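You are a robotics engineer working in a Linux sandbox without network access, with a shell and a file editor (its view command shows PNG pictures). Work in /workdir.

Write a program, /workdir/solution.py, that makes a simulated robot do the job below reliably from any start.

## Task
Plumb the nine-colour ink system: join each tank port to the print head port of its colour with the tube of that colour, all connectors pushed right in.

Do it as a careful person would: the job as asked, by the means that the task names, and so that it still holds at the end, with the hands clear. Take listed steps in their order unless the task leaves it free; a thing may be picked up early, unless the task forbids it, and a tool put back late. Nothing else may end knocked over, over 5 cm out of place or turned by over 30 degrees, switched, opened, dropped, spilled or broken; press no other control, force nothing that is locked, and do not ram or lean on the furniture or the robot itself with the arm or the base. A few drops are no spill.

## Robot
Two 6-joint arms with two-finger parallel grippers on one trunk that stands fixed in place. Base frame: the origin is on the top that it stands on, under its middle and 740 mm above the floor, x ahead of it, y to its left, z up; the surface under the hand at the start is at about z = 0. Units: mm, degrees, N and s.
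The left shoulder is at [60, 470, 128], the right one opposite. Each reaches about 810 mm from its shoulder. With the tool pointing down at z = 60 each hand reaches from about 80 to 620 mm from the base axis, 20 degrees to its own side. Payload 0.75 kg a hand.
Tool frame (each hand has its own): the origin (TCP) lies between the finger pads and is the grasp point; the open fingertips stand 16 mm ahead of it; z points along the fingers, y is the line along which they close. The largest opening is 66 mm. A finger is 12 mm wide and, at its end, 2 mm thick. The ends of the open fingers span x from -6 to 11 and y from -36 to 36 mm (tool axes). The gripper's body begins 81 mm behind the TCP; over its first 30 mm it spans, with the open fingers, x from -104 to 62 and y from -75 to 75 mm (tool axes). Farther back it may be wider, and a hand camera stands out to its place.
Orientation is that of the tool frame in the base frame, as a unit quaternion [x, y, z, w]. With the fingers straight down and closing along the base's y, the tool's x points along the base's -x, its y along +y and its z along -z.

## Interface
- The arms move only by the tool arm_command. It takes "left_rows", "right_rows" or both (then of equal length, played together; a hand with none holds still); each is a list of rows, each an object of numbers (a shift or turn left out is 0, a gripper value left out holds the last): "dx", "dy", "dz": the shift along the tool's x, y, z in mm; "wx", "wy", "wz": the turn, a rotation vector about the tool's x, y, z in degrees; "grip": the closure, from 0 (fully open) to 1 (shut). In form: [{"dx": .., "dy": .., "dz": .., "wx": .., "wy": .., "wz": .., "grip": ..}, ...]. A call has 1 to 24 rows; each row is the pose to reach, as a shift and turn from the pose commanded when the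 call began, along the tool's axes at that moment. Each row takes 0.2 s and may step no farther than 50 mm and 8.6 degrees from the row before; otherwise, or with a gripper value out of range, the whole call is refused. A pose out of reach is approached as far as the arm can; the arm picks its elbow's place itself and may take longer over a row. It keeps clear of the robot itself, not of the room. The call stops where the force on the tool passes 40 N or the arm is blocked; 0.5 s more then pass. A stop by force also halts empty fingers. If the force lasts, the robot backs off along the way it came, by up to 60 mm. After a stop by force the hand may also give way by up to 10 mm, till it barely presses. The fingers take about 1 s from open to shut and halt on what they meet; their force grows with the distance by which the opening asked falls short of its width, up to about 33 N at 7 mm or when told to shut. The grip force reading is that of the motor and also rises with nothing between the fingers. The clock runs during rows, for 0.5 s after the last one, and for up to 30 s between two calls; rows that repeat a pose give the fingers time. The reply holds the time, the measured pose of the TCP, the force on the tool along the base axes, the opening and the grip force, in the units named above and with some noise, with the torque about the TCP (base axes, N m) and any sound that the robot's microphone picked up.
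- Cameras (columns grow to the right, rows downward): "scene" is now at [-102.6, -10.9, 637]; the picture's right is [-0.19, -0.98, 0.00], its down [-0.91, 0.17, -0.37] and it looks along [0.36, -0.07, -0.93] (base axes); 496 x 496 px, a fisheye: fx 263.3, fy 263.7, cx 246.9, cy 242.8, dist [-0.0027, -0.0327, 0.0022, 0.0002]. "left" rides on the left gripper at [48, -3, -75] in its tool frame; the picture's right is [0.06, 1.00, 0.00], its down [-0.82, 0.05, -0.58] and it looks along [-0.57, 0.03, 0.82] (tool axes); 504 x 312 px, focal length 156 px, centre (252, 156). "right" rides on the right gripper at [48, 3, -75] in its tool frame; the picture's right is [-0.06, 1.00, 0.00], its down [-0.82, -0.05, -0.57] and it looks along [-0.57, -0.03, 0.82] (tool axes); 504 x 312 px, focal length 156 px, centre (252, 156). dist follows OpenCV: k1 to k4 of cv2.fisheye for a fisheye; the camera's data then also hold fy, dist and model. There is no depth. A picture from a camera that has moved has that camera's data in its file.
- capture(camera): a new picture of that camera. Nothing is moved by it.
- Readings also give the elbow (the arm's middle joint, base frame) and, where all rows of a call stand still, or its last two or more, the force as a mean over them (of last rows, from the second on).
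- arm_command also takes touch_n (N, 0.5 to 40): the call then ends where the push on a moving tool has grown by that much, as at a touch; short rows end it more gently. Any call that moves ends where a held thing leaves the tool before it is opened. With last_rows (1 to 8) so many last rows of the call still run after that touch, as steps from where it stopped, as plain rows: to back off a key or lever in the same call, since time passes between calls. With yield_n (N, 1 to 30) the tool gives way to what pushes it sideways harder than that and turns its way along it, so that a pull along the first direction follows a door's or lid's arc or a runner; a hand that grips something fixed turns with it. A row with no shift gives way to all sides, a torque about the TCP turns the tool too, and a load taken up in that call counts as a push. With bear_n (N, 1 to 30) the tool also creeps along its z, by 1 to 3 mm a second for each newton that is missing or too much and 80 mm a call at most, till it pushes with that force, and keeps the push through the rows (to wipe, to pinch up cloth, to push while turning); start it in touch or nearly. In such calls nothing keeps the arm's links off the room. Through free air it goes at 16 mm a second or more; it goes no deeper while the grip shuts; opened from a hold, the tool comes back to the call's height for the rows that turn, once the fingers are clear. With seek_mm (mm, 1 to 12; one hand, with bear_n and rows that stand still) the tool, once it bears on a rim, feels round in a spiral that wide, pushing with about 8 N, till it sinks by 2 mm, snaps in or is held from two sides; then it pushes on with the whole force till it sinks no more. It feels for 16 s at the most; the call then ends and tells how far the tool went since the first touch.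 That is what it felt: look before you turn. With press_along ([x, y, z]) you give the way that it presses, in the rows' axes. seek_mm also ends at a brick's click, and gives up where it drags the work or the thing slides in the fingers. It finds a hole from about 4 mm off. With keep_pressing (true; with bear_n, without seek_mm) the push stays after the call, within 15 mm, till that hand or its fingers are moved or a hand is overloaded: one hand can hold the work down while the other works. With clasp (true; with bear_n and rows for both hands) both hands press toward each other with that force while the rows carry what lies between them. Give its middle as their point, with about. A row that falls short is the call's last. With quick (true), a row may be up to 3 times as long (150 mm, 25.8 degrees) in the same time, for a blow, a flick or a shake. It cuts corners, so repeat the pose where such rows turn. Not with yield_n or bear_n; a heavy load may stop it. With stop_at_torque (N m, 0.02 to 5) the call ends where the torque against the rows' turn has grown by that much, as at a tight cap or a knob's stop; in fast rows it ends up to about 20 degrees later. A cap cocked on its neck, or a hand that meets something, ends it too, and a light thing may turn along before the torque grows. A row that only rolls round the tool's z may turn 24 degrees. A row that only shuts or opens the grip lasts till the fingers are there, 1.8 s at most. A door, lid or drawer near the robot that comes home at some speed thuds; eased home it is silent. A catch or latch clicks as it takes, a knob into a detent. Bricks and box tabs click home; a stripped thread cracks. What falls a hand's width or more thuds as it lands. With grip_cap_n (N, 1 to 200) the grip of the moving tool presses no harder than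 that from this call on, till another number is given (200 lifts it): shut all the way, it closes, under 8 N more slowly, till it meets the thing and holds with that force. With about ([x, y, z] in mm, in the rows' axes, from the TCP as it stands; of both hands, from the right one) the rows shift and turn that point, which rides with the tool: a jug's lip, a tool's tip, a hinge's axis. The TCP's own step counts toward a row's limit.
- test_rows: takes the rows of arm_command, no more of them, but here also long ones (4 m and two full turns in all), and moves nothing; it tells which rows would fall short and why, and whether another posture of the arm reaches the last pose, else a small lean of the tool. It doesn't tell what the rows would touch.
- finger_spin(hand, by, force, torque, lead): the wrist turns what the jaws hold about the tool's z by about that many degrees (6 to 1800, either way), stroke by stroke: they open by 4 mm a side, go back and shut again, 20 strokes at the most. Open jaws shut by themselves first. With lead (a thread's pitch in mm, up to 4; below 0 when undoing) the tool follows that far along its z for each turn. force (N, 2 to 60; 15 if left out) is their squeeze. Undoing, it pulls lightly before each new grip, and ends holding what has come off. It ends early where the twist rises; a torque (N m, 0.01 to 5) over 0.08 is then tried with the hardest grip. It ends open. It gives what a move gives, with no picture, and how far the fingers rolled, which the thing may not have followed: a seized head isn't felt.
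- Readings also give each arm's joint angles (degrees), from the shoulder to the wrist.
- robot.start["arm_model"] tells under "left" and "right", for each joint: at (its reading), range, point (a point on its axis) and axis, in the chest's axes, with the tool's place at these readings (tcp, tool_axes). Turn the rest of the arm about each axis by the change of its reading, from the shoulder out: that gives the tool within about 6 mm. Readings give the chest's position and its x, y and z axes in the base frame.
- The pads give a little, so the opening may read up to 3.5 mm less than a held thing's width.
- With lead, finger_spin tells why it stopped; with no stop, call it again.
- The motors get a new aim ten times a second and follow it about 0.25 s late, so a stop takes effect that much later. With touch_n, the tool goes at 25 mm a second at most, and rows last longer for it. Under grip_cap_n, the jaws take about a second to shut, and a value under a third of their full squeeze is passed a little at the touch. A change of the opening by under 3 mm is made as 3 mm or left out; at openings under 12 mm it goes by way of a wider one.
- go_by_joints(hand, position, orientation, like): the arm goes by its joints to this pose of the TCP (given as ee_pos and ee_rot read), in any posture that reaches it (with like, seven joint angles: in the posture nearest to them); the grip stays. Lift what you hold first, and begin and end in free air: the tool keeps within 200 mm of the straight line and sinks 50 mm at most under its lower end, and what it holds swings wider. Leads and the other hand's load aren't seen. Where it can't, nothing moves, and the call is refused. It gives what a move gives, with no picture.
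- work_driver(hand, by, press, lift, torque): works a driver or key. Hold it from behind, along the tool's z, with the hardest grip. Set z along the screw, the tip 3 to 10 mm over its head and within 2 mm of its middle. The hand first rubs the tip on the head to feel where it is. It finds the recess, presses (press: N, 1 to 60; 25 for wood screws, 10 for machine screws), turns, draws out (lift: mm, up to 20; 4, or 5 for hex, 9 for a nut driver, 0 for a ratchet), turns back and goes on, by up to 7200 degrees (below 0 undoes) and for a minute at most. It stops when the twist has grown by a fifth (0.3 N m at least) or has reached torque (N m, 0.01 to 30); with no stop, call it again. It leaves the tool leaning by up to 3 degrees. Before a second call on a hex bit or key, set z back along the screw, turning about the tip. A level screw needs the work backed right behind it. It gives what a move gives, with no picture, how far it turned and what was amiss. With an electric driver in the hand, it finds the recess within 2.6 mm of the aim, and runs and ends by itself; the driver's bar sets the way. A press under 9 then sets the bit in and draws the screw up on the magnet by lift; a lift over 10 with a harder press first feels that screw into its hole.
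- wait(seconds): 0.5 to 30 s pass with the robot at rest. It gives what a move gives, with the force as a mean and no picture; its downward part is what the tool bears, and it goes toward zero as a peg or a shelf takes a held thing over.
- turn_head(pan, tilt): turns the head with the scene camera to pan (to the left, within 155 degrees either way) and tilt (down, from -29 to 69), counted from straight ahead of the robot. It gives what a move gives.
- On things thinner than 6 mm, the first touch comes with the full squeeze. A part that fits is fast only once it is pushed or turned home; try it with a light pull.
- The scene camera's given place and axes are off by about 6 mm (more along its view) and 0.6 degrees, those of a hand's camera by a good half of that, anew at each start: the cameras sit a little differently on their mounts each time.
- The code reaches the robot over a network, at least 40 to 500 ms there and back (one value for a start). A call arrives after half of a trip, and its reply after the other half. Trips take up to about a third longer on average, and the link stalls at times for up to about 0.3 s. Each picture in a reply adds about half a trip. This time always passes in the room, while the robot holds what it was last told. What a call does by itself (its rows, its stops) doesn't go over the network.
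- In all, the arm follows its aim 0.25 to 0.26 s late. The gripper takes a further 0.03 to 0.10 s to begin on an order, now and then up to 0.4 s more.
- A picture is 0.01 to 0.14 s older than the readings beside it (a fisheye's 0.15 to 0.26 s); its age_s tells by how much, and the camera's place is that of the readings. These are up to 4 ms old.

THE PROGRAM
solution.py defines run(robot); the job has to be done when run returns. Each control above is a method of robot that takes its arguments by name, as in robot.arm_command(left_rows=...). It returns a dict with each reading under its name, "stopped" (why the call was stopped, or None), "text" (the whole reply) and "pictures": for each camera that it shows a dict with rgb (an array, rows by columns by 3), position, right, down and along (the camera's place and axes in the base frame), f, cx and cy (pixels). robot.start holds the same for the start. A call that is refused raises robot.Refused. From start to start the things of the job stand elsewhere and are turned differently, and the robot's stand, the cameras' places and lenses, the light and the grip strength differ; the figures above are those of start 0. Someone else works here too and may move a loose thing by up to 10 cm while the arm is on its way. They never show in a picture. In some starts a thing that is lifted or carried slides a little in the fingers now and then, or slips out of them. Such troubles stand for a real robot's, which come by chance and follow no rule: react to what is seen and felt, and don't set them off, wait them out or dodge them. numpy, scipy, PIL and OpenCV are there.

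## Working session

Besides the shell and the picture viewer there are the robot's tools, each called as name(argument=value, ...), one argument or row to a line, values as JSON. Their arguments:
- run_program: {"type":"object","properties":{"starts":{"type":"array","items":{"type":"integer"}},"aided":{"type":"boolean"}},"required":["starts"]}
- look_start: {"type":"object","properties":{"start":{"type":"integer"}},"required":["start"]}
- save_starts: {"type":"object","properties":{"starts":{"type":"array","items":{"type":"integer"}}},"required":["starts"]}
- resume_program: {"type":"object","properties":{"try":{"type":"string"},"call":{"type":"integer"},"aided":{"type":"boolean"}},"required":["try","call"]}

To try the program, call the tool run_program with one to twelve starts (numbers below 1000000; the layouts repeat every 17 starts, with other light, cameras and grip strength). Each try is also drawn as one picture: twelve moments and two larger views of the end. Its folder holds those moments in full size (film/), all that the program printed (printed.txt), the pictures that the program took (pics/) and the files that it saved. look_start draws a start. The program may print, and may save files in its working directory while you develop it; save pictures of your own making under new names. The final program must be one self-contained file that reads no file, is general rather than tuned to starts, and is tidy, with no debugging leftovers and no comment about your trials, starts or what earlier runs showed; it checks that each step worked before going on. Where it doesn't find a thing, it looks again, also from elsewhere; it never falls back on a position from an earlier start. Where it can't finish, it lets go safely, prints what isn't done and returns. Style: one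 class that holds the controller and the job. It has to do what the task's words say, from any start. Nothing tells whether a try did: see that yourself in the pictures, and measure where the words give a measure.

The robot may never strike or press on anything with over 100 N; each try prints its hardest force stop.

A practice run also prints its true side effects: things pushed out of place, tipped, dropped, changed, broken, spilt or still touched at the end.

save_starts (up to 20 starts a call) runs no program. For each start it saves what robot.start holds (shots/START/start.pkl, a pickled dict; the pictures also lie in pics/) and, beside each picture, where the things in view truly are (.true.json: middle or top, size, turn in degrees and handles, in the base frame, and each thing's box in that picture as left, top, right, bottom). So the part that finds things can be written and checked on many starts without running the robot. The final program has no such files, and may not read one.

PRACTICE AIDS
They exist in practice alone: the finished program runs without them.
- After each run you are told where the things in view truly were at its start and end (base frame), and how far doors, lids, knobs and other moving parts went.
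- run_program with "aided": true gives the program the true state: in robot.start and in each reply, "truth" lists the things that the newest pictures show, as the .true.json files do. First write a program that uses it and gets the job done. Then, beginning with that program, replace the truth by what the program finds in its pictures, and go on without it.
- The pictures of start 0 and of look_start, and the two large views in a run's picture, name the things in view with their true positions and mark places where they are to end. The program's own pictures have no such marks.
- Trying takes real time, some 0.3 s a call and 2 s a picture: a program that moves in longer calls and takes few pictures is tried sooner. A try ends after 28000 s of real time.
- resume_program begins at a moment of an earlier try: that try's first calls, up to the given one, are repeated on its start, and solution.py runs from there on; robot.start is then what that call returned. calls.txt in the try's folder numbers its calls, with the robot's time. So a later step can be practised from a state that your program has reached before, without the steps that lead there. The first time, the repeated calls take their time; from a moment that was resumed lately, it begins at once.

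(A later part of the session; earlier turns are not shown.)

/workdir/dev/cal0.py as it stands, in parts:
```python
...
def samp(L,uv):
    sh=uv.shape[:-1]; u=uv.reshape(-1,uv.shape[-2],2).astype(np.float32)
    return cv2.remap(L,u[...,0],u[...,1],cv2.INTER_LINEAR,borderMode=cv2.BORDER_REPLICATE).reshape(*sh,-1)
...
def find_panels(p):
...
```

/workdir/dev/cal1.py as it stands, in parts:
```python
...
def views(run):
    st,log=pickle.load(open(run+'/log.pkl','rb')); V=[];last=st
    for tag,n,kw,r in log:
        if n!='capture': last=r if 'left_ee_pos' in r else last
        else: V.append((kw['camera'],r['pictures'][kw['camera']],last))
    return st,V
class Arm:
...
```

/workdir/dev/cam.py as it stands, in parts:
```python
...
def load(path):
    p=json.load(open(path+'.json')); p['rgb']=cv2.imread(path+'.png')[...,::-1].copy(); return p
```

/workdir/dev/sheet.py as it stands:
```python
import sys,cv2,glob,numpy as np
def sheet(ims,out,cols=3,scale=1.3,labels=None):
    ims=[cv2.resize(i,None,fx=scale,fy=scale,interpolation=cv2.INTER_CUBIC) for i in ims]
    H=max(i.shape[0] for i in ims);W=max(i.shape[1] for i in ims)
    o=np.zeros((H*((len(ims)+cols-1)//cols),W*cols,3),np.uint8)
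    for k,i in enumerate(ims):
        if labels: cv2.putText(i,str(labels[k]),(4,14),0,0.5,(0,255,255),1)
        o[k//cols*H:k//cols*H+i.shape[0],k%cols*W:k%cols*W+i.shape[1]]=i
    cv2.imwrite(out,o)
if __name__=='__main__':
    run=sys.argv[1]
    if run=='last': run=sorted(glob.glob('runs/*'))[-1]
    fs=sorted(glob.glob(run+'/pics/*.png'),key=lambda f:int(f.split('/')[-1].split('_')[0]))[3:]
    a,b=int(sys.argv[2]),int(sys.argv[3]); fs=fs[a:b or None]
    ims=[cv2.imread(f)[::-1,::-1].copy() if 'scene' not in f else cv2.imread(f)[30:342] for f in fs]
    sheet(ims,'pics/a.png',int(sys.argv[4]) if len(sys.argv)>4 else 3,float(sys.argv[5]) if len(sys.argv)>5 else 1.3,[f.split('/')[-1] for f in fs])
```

View /workdir/pics/a.png

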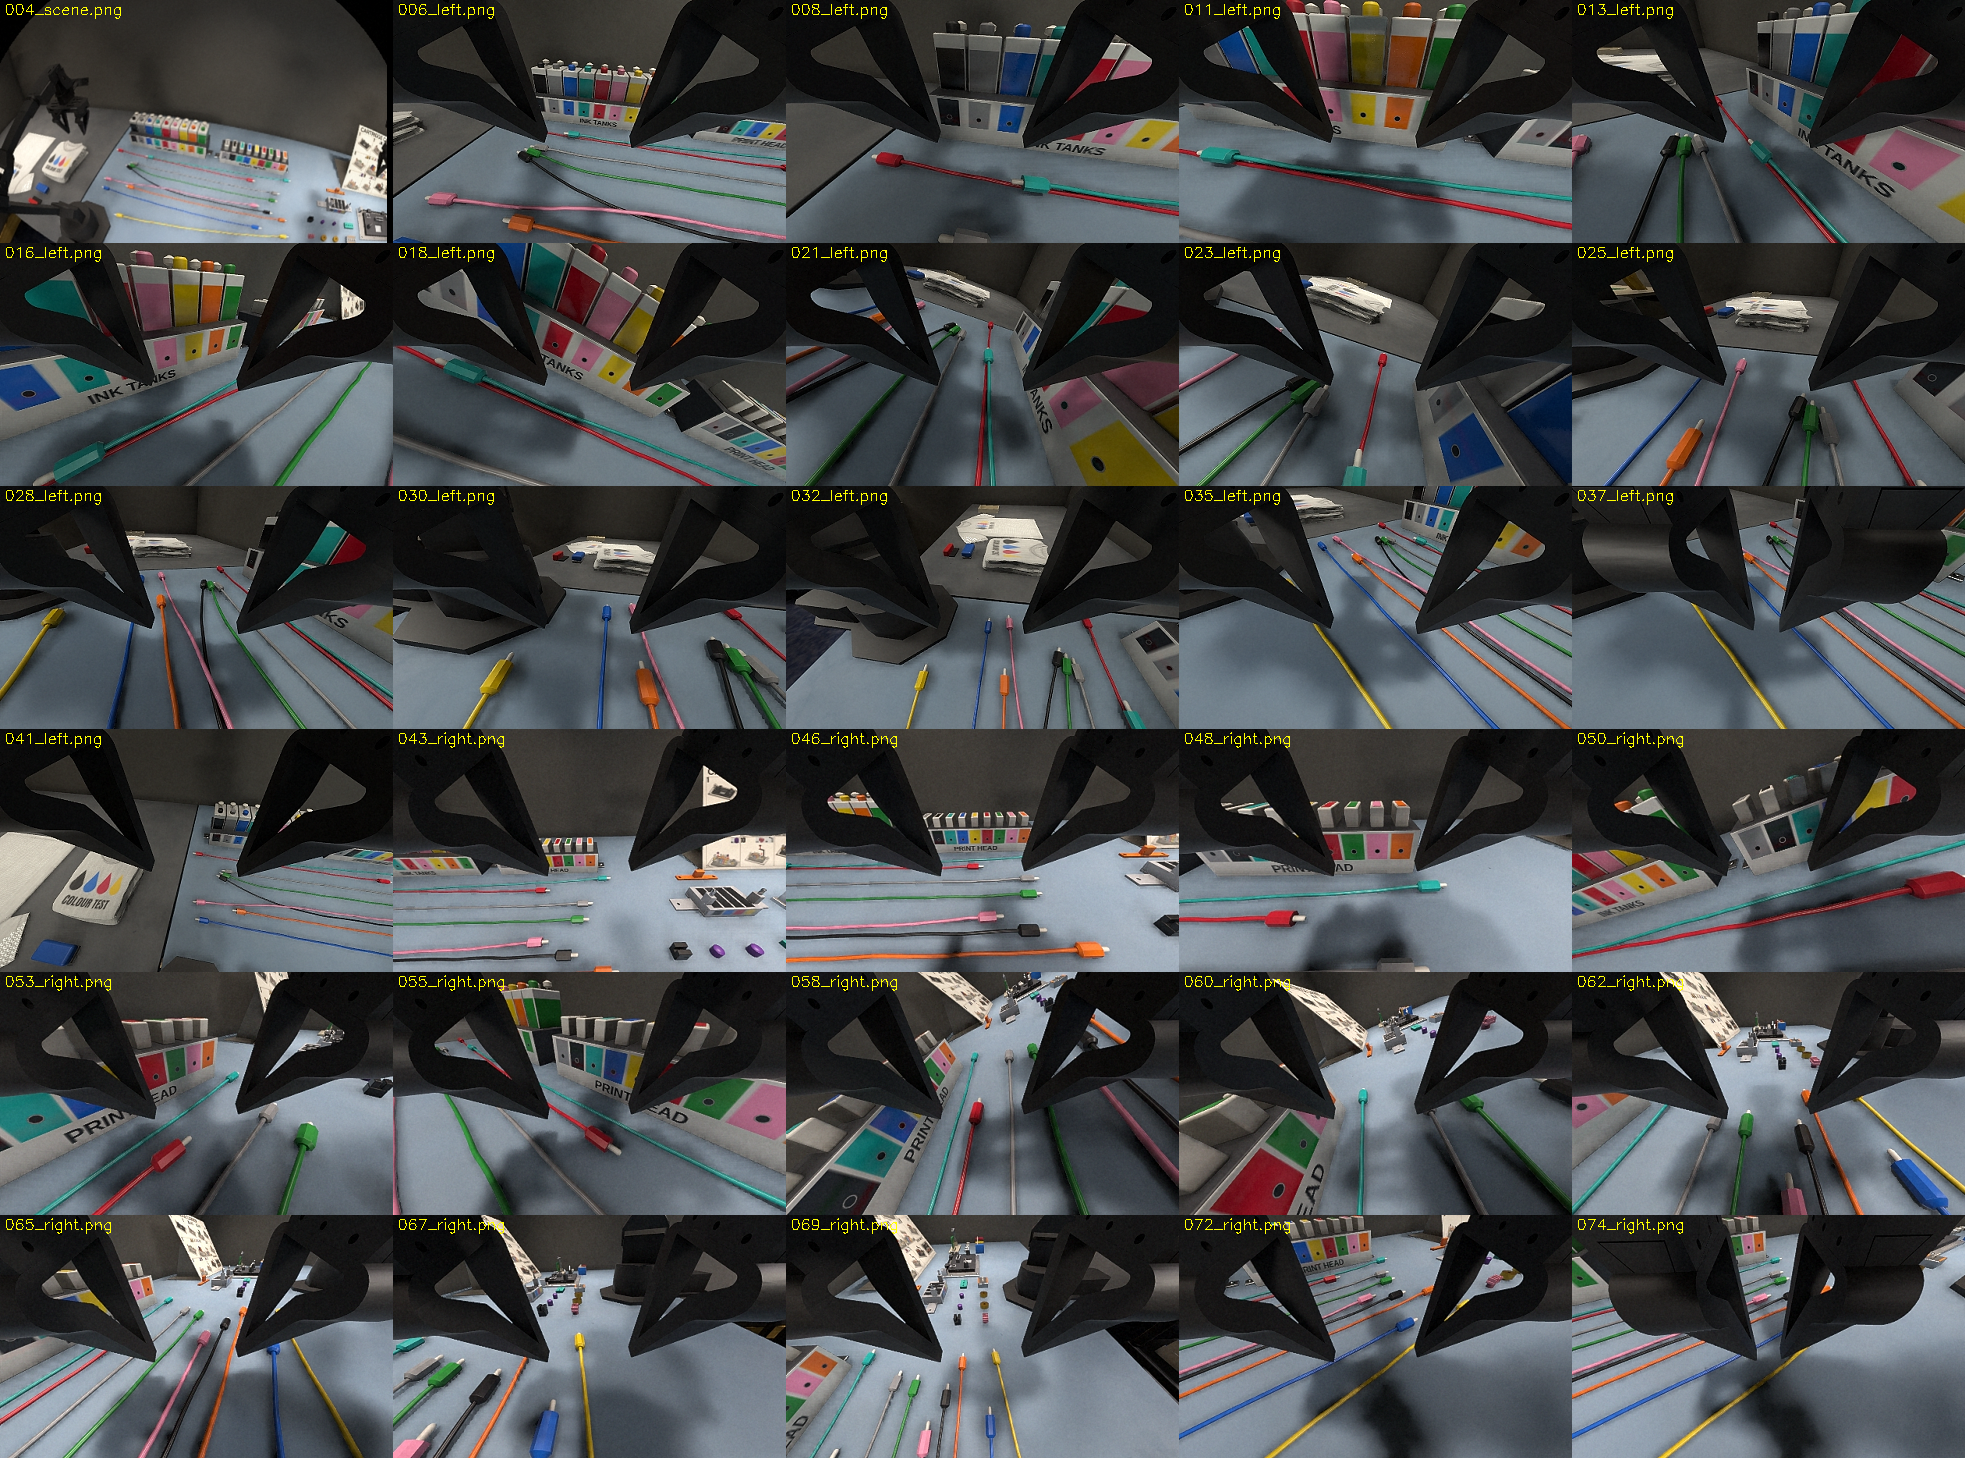

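```bash
cd /workdir; cat solution.py | head -30; cat > dev/t1.py <<'E'
from cal1 import *
from sheet import sheet
ims=[]
for run in sorted(glob.glob('runs/006*'))[:4]:
    st,V=views(run)
    for h in ('left','right'):
        W=[p['rgb'] for c,p,l in V if c==h and l[h+'_grip_width']>60][:8]
        M=np.sort(np.array(W).mean(-1),0)[-2]
        M=(255*(M/255)**.6).astype(np.uint8)
        ims.append(cv2.cvtColor(M[::-1,::-1][110:200,150:360].copy(),cv2.COLOR_GRAY2BGR))
sheet(ims,'pics/a.png',2,4)
E
PYTHONPATH=dev python3 dev/t1.py
```

```text
import pickle, time
import numpy as np
from scipy.spatial.transform import Rotation as Rot

def tool_R(yaw, pitch, roll=0):
    down = np.array([[-1,0,0],[0,1,0],[0,0,-1.]])
    return Rot.from_euler('ZXY', [yaw, roll, -pitch], degrees=True).as_matrix() @ down

class Base:
    def __init__(s, robot):
        s.robot = robot; s.last = robot.start; s.log = []
        s.cmd = {h: s.pose(h) for h in ('left', 'right')}
    def say(s, *a):
        print(*a, file=open('notes.txt', 'a'))
    def snap(s, c, tag=''):
        return s.call('capture', tag, camera=c)['pictures'][c]
    def pose(s, h):
        return np.array(s.last[h+'_ee_pos']), Rot.from_quat(s.last[h+'_ee_rot']).as_matrix()
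    def rows(s, h, p, R, step=40, ang=8, grip=None):
        p0, R0 = s.cmd[h]; s.cmd[h] = (np.array(p, float), R)
        d = R0.T @ (np.array(p) - p0); w = Rot.from_matrix(R0.T @ R).as_rotvec(degrees=True)
        n = int(max(1, np.ceil(np.linalg.norm(d)/step), np.ceil(np.linalg.norm(w)/ang)))
        out = []
        for i in range(1, n+1):
            t = i/n
            r = dict(zip(('dx','dy','dz','wx','wy','wz'), map(float, np.r_[d*t, w*t])))
            if grip is not None: r['grip'] = grip
            out.append(r)
        return out
    def call(s, name, tag='', **kw):Traceback (most recent call last):
  File "/workdir/dev/t1.py", line 1, in <module>
    from cal1 import *
  File "/workdir/dev/cal1.py", line 1, in <module>
    from cal0 import *
  File "/workdir/dev/cal0.py", line 2, in <module>
    from cam import *
  File "/workdir/dev/cam.py", line 1, in <module>
    import numpy as np, cv2, json, pickle
ModuleNotFoundError: No module named 'cv2'
```

View /workdir/pics/a.png

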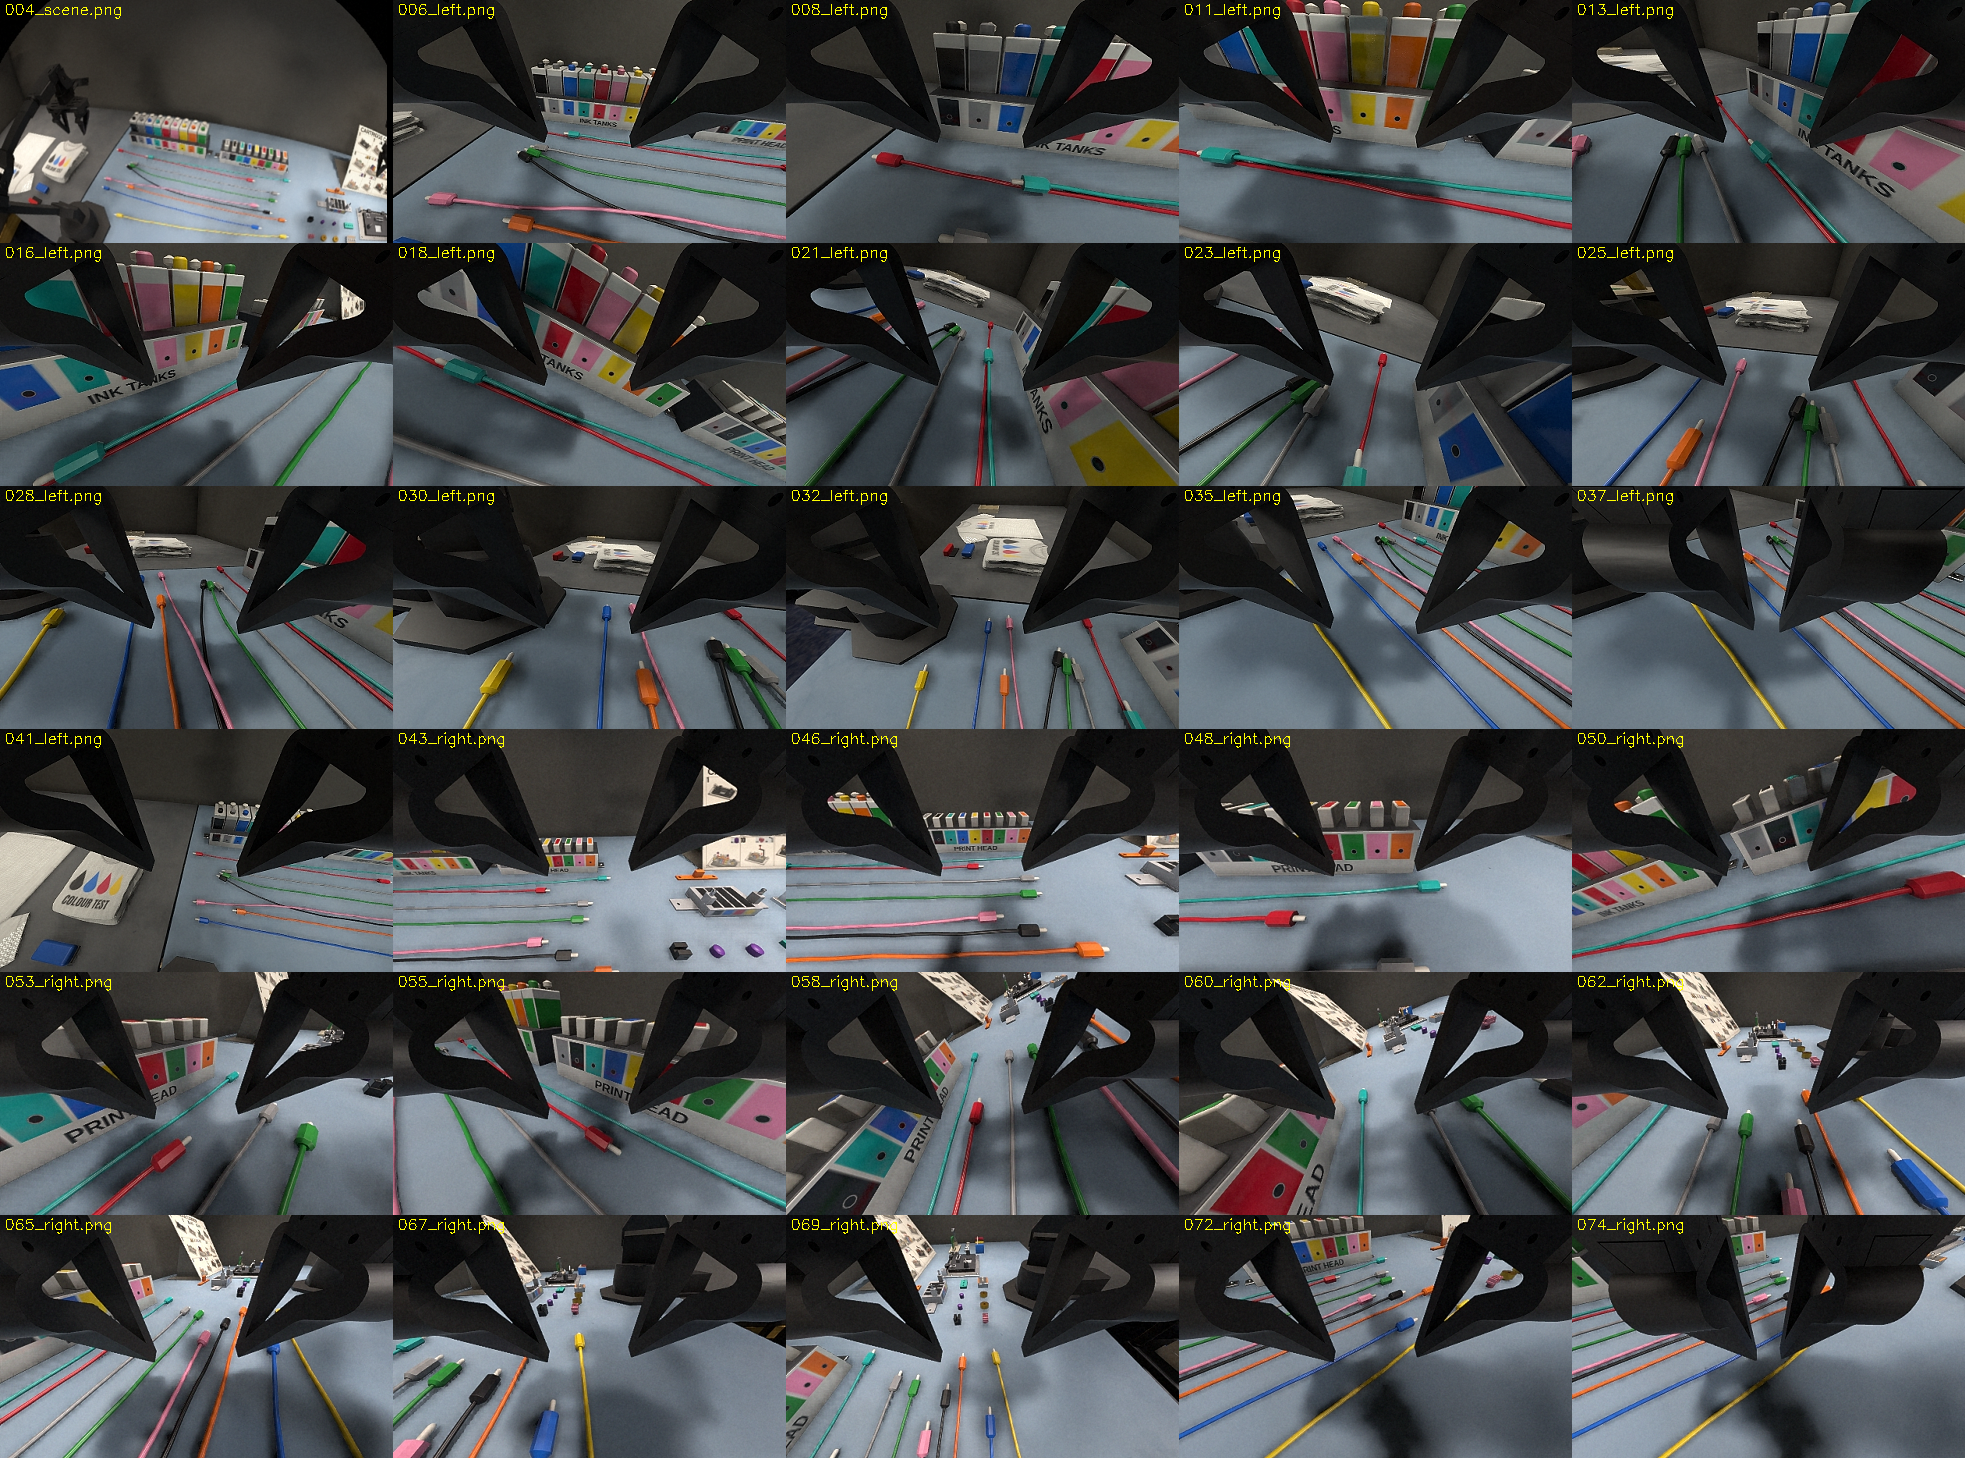

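```bash
cd /workdir; python3 dev/t1.py && echo ok
```

```text
ok
```

View /workdir/pics/a.png

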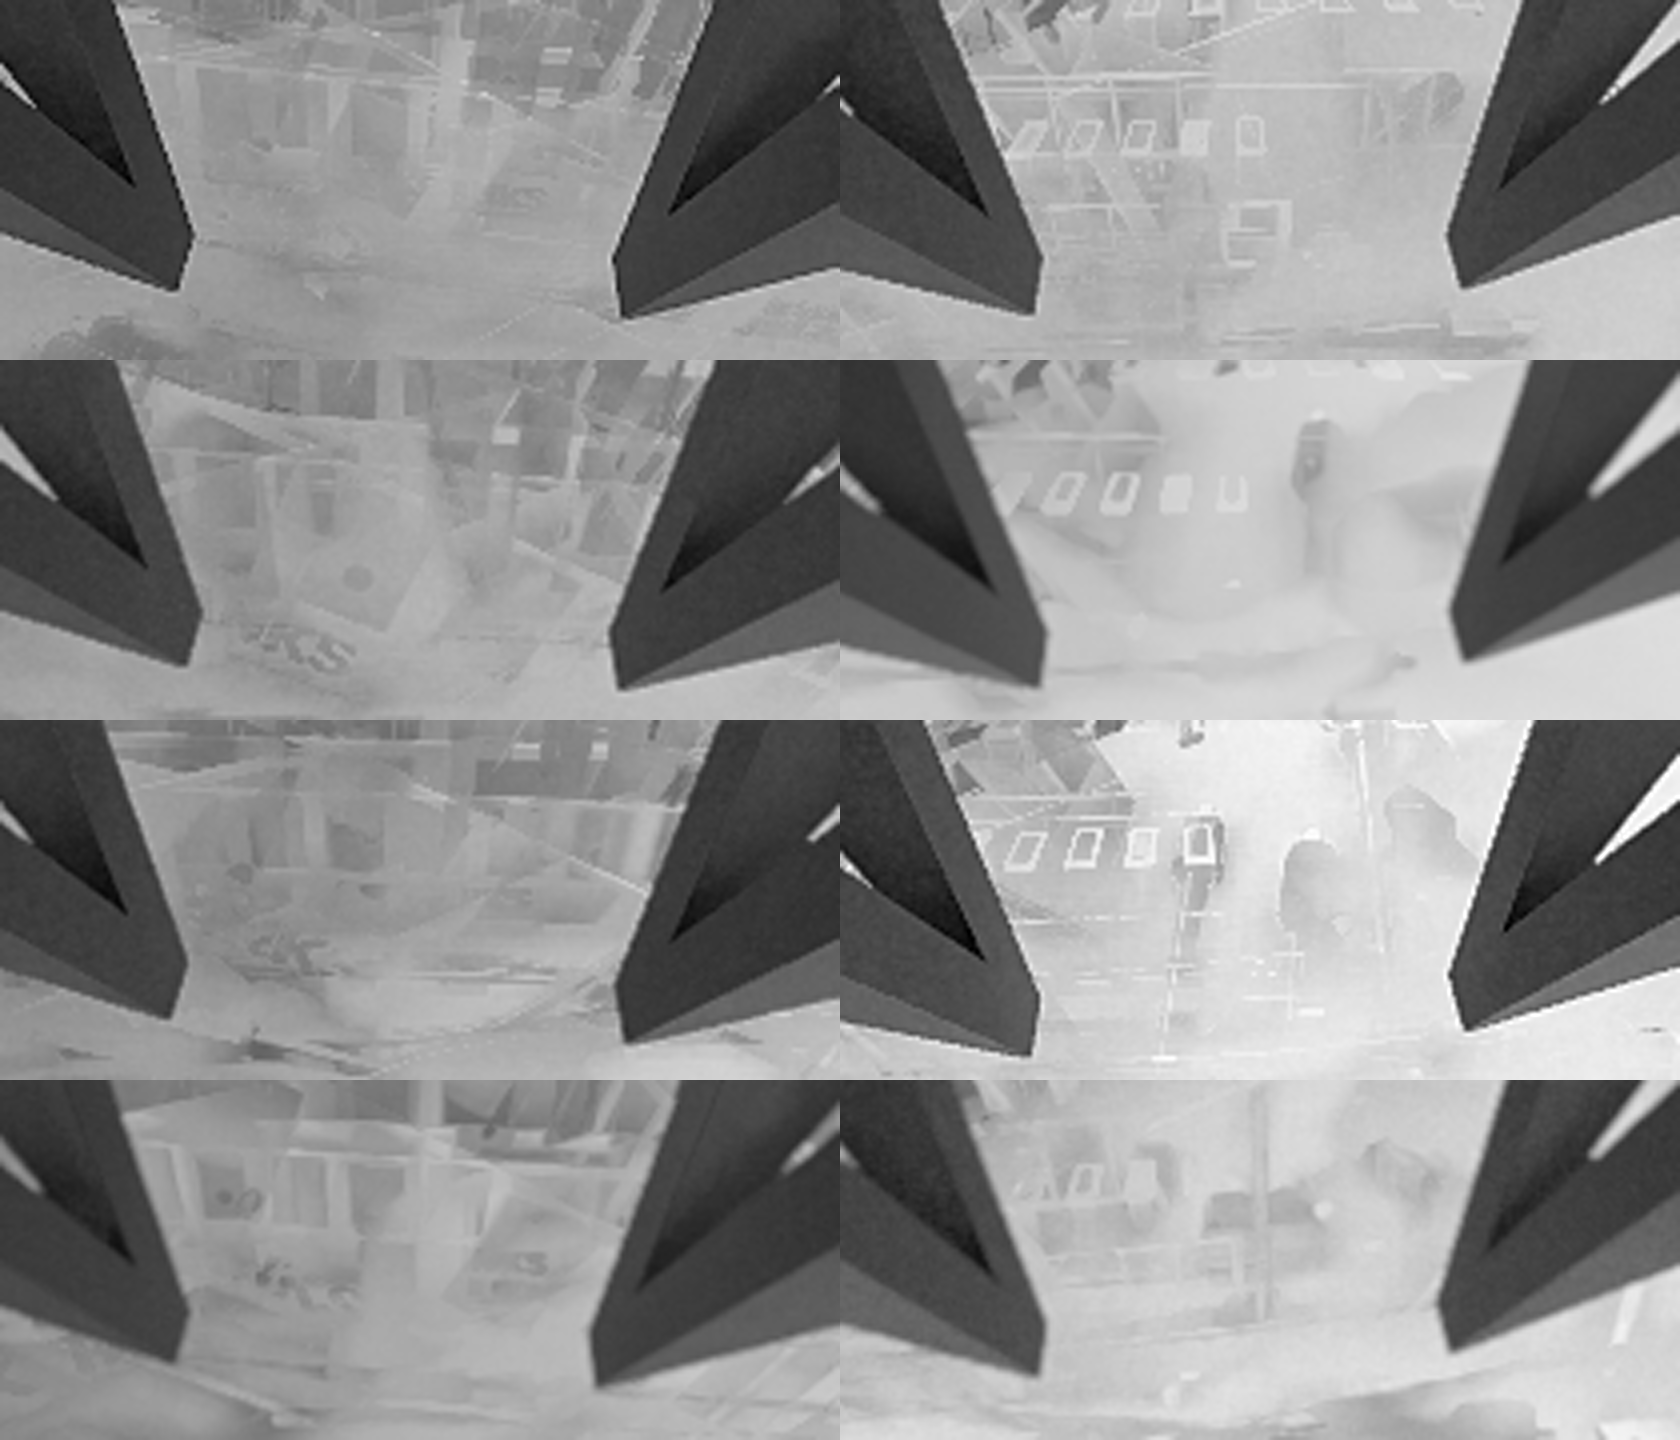

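```bash
cd /workdir; cat > dev/t1.py <<'E'
from cal1 import *
def corners(M,guess):
    # guess: 4 pts polyline in upright picture
    P=np.array(guess,float)
    for it,w in enumerate((5,3,2.5)):
        L=[]
        for a,b,(t0,t1) in zip(P[:-1],P[1:],((.3,.9),(.25,.75),(.1,.7))):
            d=(b-a)/np.linalg.norm(b-a); n=np.array([d[1],-d[0]]); t=np.linspace(-w,w,21)
            c=a+np.linspace(t0,t1,14)[:,None]*(b-a)
            pr=samp(M,c[:,None]+t[:,None]*n)[...,0]
            g=abs(np.diff(pr,axis=1))**2; off=(g*(t[1:]+t[:-1])/2).sum(1)/g.sum(1)
            pts=c+off[:,None]*n; m=pts.mean(0); v=np.linalg.svd(pts-m)[2][0]; L.append((m,v))
        def inter(l,k):
            s=np.linalg.solve(np.c_[l[1],-k[1]],k[0]-l[0]); return l[0]+s[0]*l[1]
        foot=lambda l,p:l[0]+((p-l[0])@l[1])*l[1]
        P=np.array([foot(L[0],P[0]),inter(L[0],L[1]),inter(L[1],L[2]),foot(L[2],P[3])])
    return P
G={'left':[[(186,135),(197,170),(194,183),(160,172)],[(320,138),(303,175),(305,190),(345,180)]],'right':[[(184,138),(201,175),(198,189),(160,180)],[(323,135),(312,170),(315,183),(350,171)]]}
OUT={}
for run in sorted(glob.glob('runs/006*')):
    st,V=views(run)
    for h in ('left','right'):
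        W=[p['rgb'] for c,p,l in V if c==h and l[h+'_grip_width']>60][:8]
        M=np.sort(np.array(W,np.float32).mean(-1),0)[-2][::-1,::-1].copy()
        A=Arm(st,h); p=st['pictures'][h]
        P=np.concatenate([corners(M,g) for g in G[h]]); uv=[503,311]-P
        d=np.c_[(uv-[p['cx'],p['cy']])/p['f'],np.ones(8)]@A.Rc.T
        X=A.c+d*((16-A.c[2])/d[:,2])[:,None]
        print(run[9:],h,'f %.1f'%p['f'],p['cx'],p['cy'],A.c,X[[1,2,5,6],:2].ravel(),st[h+'_grip_width'])
        OUT[run,h]=(A.c,d,X,A.Rc)
for h in ('left','right'):
    print(h,np.mean([v[0] for k,v in OUT.items() if k[1]==h],0),np.mean([v[2] for k,v in OUT.items() if k[1]==h],0)[:,:2].ravel())
    D=np.array([v[1]/v[1][:,2:]*90 for k,v in OUT.items() if k[1]==h]); print(D.mean(0)[:,:2].ravel(),D.std(0)[:,:2].ravel())
E
python3 dev/t1.py
```

```text
start0 left f 156.2 252.0 156.0 [ 47.24  -3.56 -73.84] [ -2.78  34.38   7.71  34.45  -2.68 -34.22   8.14 -34.21] 65.9
start0 right f 156.2 252.0 156.0 [ 48.61   3.7  -74.51] [ -1.54  33.56   8.65  33.84   2.07 -37.82   6.   -40.67] 65.9
start10 left f 156.2 252.0 156.0 [ 47.69  -4.1  -74.14] [  0.76  32.01  10.73  32.03   0.47 -33.52  10.44 -33.71] 65.9
start10 right f 156.2 252.0 156.0 [ 47.91   3.86 -74.33] [  0.93  32.88  10.24  33.13   1.8  -37.4    7.86 -40.21] 65.9
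start12 left f 156.2 252.0 156.0 [ 48.45  -2.01 -74.12] [ -0.59  36.73  10.    36.89  -0.75 -32.7    9.84 -32.94] 66.1
start12 right f 156.2 252.0 156.0 [ 47.84   2.44 -74.42] [  1.12  32.39  12.97  32.59   3.23 -38.89   9.31 -40.76] 66.1
start14 left f 156.2 252.0 156.0 [ 48.24  -4.   -74.03] [ -2.22  34.86   7.17  35.     6.8  -30.06   6.03 -35.69] 66.1
start14 right f 156.2 252.0 156.0 [ 47.53   3.74 -74.52] [ -4.96  33.35   4.61  33.61   5.3  -39.05   9.35 -39.7 ] 66.1
start2 left f 156.2 252.0 156.0 [ 46.78  -2.06 -72.54] [  2.53  34.07   7.05  37.85   0.43 -29.57   9.28 -29.68] 66.0
start2 right f 156.2 252.0 156.0 [ 48.4    2.16 -74.11] [  1.32  32.29  11.32  32.45   3.02 -39.74   9.54 -40.89] 66.0
start4 left f 156.2 252.0 156.0 [ 47.34  -3.6  -73.83] [ -0.86  30.99   8.97  31.04  -0.87 -35.69   9.23 -35.68] 66.0
start4 right f 156.2 252.0 156.0 [ 48.43   3.54 -74.42] [ -0.21  31.77   9.53  32.07   4.92 -36.45   7.34 -41.51] 66.0
start7 left f 156.2 252.0 156.0 [ 47.15  -2.65 -74.04] [ -3.06  34.79   5.45  36.23   9.43 -32.72   9.44 -32.74] 66.0
start7 right f 156.2 252.0 156.0 [ 48.74   2.89 -74.31] [  1.46  30.19  10.72  30.45   4.69 -34.23   6.71 -43.82] 66.0
start8 left f 156.2 252.0 156.0 [ 47.29  -1.9  -73.62] [ -4.24  37.13   5.32  37.02  29.15 -18.99  10.6  -27.85] 65.9
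start8 right f 156.2 252.0 156.0 [ 48.49   2.19 -74.21] [  0.82  29.29  10.74  29.51  -1.24 -42.57   8.58 -41.57] 65.9
left [ 47.52  -2.98 -73.77] [-31.66  51.13  -1.31  34.37   7.8   35.06   1.33  59.18 -35.12 -49.1    5.25 -30.93   9.12 -32.81   1.29 -59.56]
[-79.38  54.25 -48.95  37.45 -39.83  38.15 -46.31  62.32 -82.85 -46.23 -42.38 -28.01 -38.5  -29.9  -46.35 -56.72] [0.75 1.66 2.05 1.46 1.7  1.75 1.88 0.15 0.72 1.41 9.94 4.46 1.56 1.87 2.05 0.23]
right [ 48.24   3.07 -74.35] [-34.75  48.19  -0.13  31.97   9.85  32.21   1.26  57.98 -30.43 -57.6    2.97 -38.27   8.09 -41.14   1.27 -65.17]
[-82.67  44.94 -48.19  28.79 -38.24  29.03 -46.79  54.7  -78.37 -60.43 -45.09 -41.17 -40.   -44.03 -46.78 -67.97] [0.74 1.38 1.82 1.12 2.15 1.11 2.35 0.15 0.81 1.75 2.16 2.05 1.51 1.12 1.59 0.3 ]
```

```bash
cd /workdir; cat > dev/t2.py <<'E'
from cal1 import *
for run in ['runs/006_start0']:
    st,V=views(run); I,pan=find_panels(V[0][1]); print(pan)
    for c,p,l in V[1:]:
        R=Rot.from_quat(l[c+'_ee_rot']).as_matrix()@np.diag([-1,1,-1.]); e=Rot.from_matrix(R).as_euler('ZXY',degrees=True)
        print(c,np.round(l[c+'_ee_pos']),'yaw %.0f tilt %.0f roll %.0f'%(e[0],-e[2],e[1]),np.round(l[c+'_joint angles']))
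    print(st['arm_model']['left']); print({k:v for k,v in V[0][1].items() if k!='rgb'})
E
python3 dev/t2.py | cut -c1-900; python3 - <<'E'
import pickle,numpy as np
np.set_printoptions(precision=1,suppress=True,linewidth=220)
A=pickle.load(open('/workdir/dev/cal1.pkl','rb'))
X=np.array([v[0] for v in A.values()]); print(X.mean(0)); print(X.std(0))
st=pickle.load(open('/workdir/shots/0/start.pkl','rb'))
import json; print(json.load(open('/workdir/shots/0/pics/000_scene.true.json')).__repr__()[:900])
E
```

```text
[(np.float64(22.101735197439492), np.float64(508.0), np.float64(302.0), np.float64(0.0)), (np.float64(19.540589438367242), np.float64(506.0), np.float64(-84.0), np.float64(0.0))]
left [301. 300. 135.] yaw 0 tilt 22 roll -1 [ 46. -19.   0. 131. -19.  54.  55.]
left [435. 399.  75.] yaw -0 tilt 21 roll -0 [ 13.   0.   0. 124.  -8.  36.  18.]
left [448. 202.  61.] yaw -0 tilt 22 roll 0 [ 40.  18.   0. 101. -20.  45.  52.]
left [432. 326.  61.] yaw 44 tilt 20 roll 1 [ 31.  13.   0. 109. -23.  56.  88.]
left [428. 260.  70.] yaw -40 tilt 20 roll -0 [ 28.   8.   0. 113.   7.  39. -17.]
left [440. 259.  70.] yaw -0 tilt 21 roll -24 [ 24.   7.   0. 119.  28.  27.   6.]
left [420. 262.  51.] yaw 84 tilt 20 roll -15 [ 42.  19.   0. 103. -29.  61. 144.]
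left [429. 398.  62.] yaw 90 tilt 20 roll -14 [ 23.   9.   0. 116. -29.  55. 133.]
left [334. 400.  66.] yaw 90 tilt 20 roll 0 [ 27.   1.   0. 125. -20.  65. 126.]
left [299. 262.  61.] yaw 66 tilt 20 roll -0 [ 52.   7.   0. 118. -19.  66. 127.]
left [222. 378.  68.] yaw 90 tilt 20 roll -0 [ 45. -14.   0. 140. -15.  68. 142.]
left [239. 380. 155.] yaw 90 tilt 6 roll 1 [ 31. -26.   0. 130.  -5.  80. 122.]
left [201. 206.  61.] yaw 46 tilt 5 roll 0 [ 65.  -0.   0. 124.  -6.  58. 114.]
left [201. 203.  60.] yaw 45 tilt 5 roll -0 [ 66.   0.   0. 124.  -6.  58. 114.]
left [248. 480. 297.] yaw 0 tilt 0 roll -0 [ -3. -30.   0. 105.   0. 105.  -3.]
right [ 298. -204.  198.] yaw -0 tilt 22 roll -1 [ 59.  -8.   0. 107. -20.  70.  64.]
right [ 300. -105.  128.] yaw 0 tilt 22 roll -1 [ 66.  12.   0.  97. -23.  65.  74.]
right [ 438. -173.   74.] yaw 0 tilt 22 roll -1 [ 45.  20.   0.  96. -21.  51.  56.]
right [449.  13.  56.] yaw 0 tilt 22 roll 19 [ 53.  41.   0.  66. -10.  46.  62.]
right [ 428. -111.   49.] yaw -44 tilt 21 roll -2 [ 52.  40.   0.  67. -21.  79. 101.]
right [429. -73.  49.] yaw 40 tilt 18 roll -1 [48. 31.  0. 82. -5. 50. 11.]
right [401. -64.  47.] yaw -79 tilt 16 roll 25 [ 60.  38.   0.  73. -31.  69. 155.]
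right [ 430. -160.   53.] yaw -89 tilt 22 roll 19 [ 51.  34.   0.  79. -29.  75. 154.]
right [ 334. -162.   56.] yaw -90 tilt 22 roll -0 [ 54.  29.   0.  85. -12.  84. 147.]
right [301. -44.  57.] yaw -65 tilt 21 roll 0 [ 67.  41.   0.  63. -15.  91. 134.]
right [ 204. -160.   60.] yaw -90 tilt 22 roll 0 [ 70.  18.   0. 102.  -8.  81. 162.]
right [ 241. -161.  146.] yaw -90 tilt 7 roll -0 [ 62.   6.   0.  99.  -3.  82. 152.]
right [202. -56.  57.] yaw -31 tilt 6 roll -1 [ 74.  23.   0.  92.  -6.  68. 106.]
right [202. -54.  56.] yaw -30 tilt 6 roll -1 [ 74.  23.   0.  91.  -6.  68. 106.]
{'at': [35.45, -15.01, 0.0, 81.4, -0.05, 114.04, 35.42], 'range': [[-175.0, 175.0], [-104.0, 70.0], [0.0, 0.0], [2.0, 178.0], [-175.0, 175.0], [-105.0, 126.0], [-175.0, 175.0]], 'point': [[60.0, 470.0, -48.0], [60.0, 470.0, 0.0], [60.0, 470.0, 0.0], [43.6, 481.7, 305.2], [192.9, 375.4, 385.3], [267.5, 322.3, 425.3], [266.9, 322.8, 320.6]], 'axis': [[0.0, 0.0, -1.0], [0.5799, 0.8147, 0.0], [0.0, 0.0, 0.0], [0.5799, 0.8147, 0.0], [-0.7465, 0.5314, -0.4004], [0.5797, 0.8149, 0.0008], [0.0057, -0.005, 1.0]], 'slides': [False, False, False, False, False, False, False], 'tcp': [266.5, 323.3, 225.6], 'tool_axes': [[-1.0, -0.0007, 0.0049], [-0.0007, 1.0, 0.0051], [-0.0049, 0.005, -1.0]]}
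{'position': array([-81.9,  20.9, 659.8]), 'right': array([ 0.26, -0.97,  0.  ]), 'down': array([-0.74, -0.2 , -0.64]), 'along': array([ 0.62,  0.17, -0.77]), 'f': 263.3, 'cx': 246.9, 'cy': 242.8, 'fy': 263.7, 'dist': array([-0.  , -0.03,  0.  ,  0.  ]), 'model': 'fisheye', 'age_s': 0.213}
[-0.1  0.5  0.2  0.5 -0.6 -0.4  3.9  2.8  0.9 -0.1 -0.   0.   0.3 -0.  -1.   0.2  0.1 -0.   0.1]
[0.6 0.7 0.4 1.7 1.5 2.5 8.5 8.9 1.8 0.2 0.2 0.  2.5 2.3 3.8 0.3 0.2 0.4 0.2]
{'time_s': 0.0, 'things': [{'name': 'yellow ink tube', 'centre': [183.0, 65.0, 3.0], 'corners': [[214.0, -209.0, 6.0], [152.0, 339.0, 6.0], [152.0, 339.0, 6.0], [214.0, -209.0, 6.0]], 'top_z': 7.0, 'box': [103, 206, 297, 264]}, {'name': 'yellow tube connector', 'centre': [150.0, 356.0, 6.0], 'size': [14.0, 14.0, 36.0], 'yaw': 6.0, 'tilt': 90, 'foot_top_z': [-3.0, 16.0], 'box': [93, 259, 104, 267]}, {'name': 'yellow tube connector', 'centre': [215.0, -226.0, 6.0], 'size': [14.0, 14.0, 36.0], 'yaw': 6.0, 'tilt': 90, 'foot_top_z': [-3.0, 16.0], 'box': [296, 202, 309, 209]}, {'name': 'blue ink tube', 'centre': [237.0, 171.0, 3.0], 'corners': [[233.0, -105.0, 6.0], [241.0, 447.0, 6.0], [241.0, 447.0, 6.0], [233.0, -105.0, 6.0]], 'top_z': 7.0, 'box': [75, 205, 258, 241]}, {'name': 'blue tube connector', 'centre': [241.0, 464.0, 6.0], 'size': [14.0, 14.0, 36.0], 'yaw': -1.0, 'tilt': 90, 'foot_t
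```

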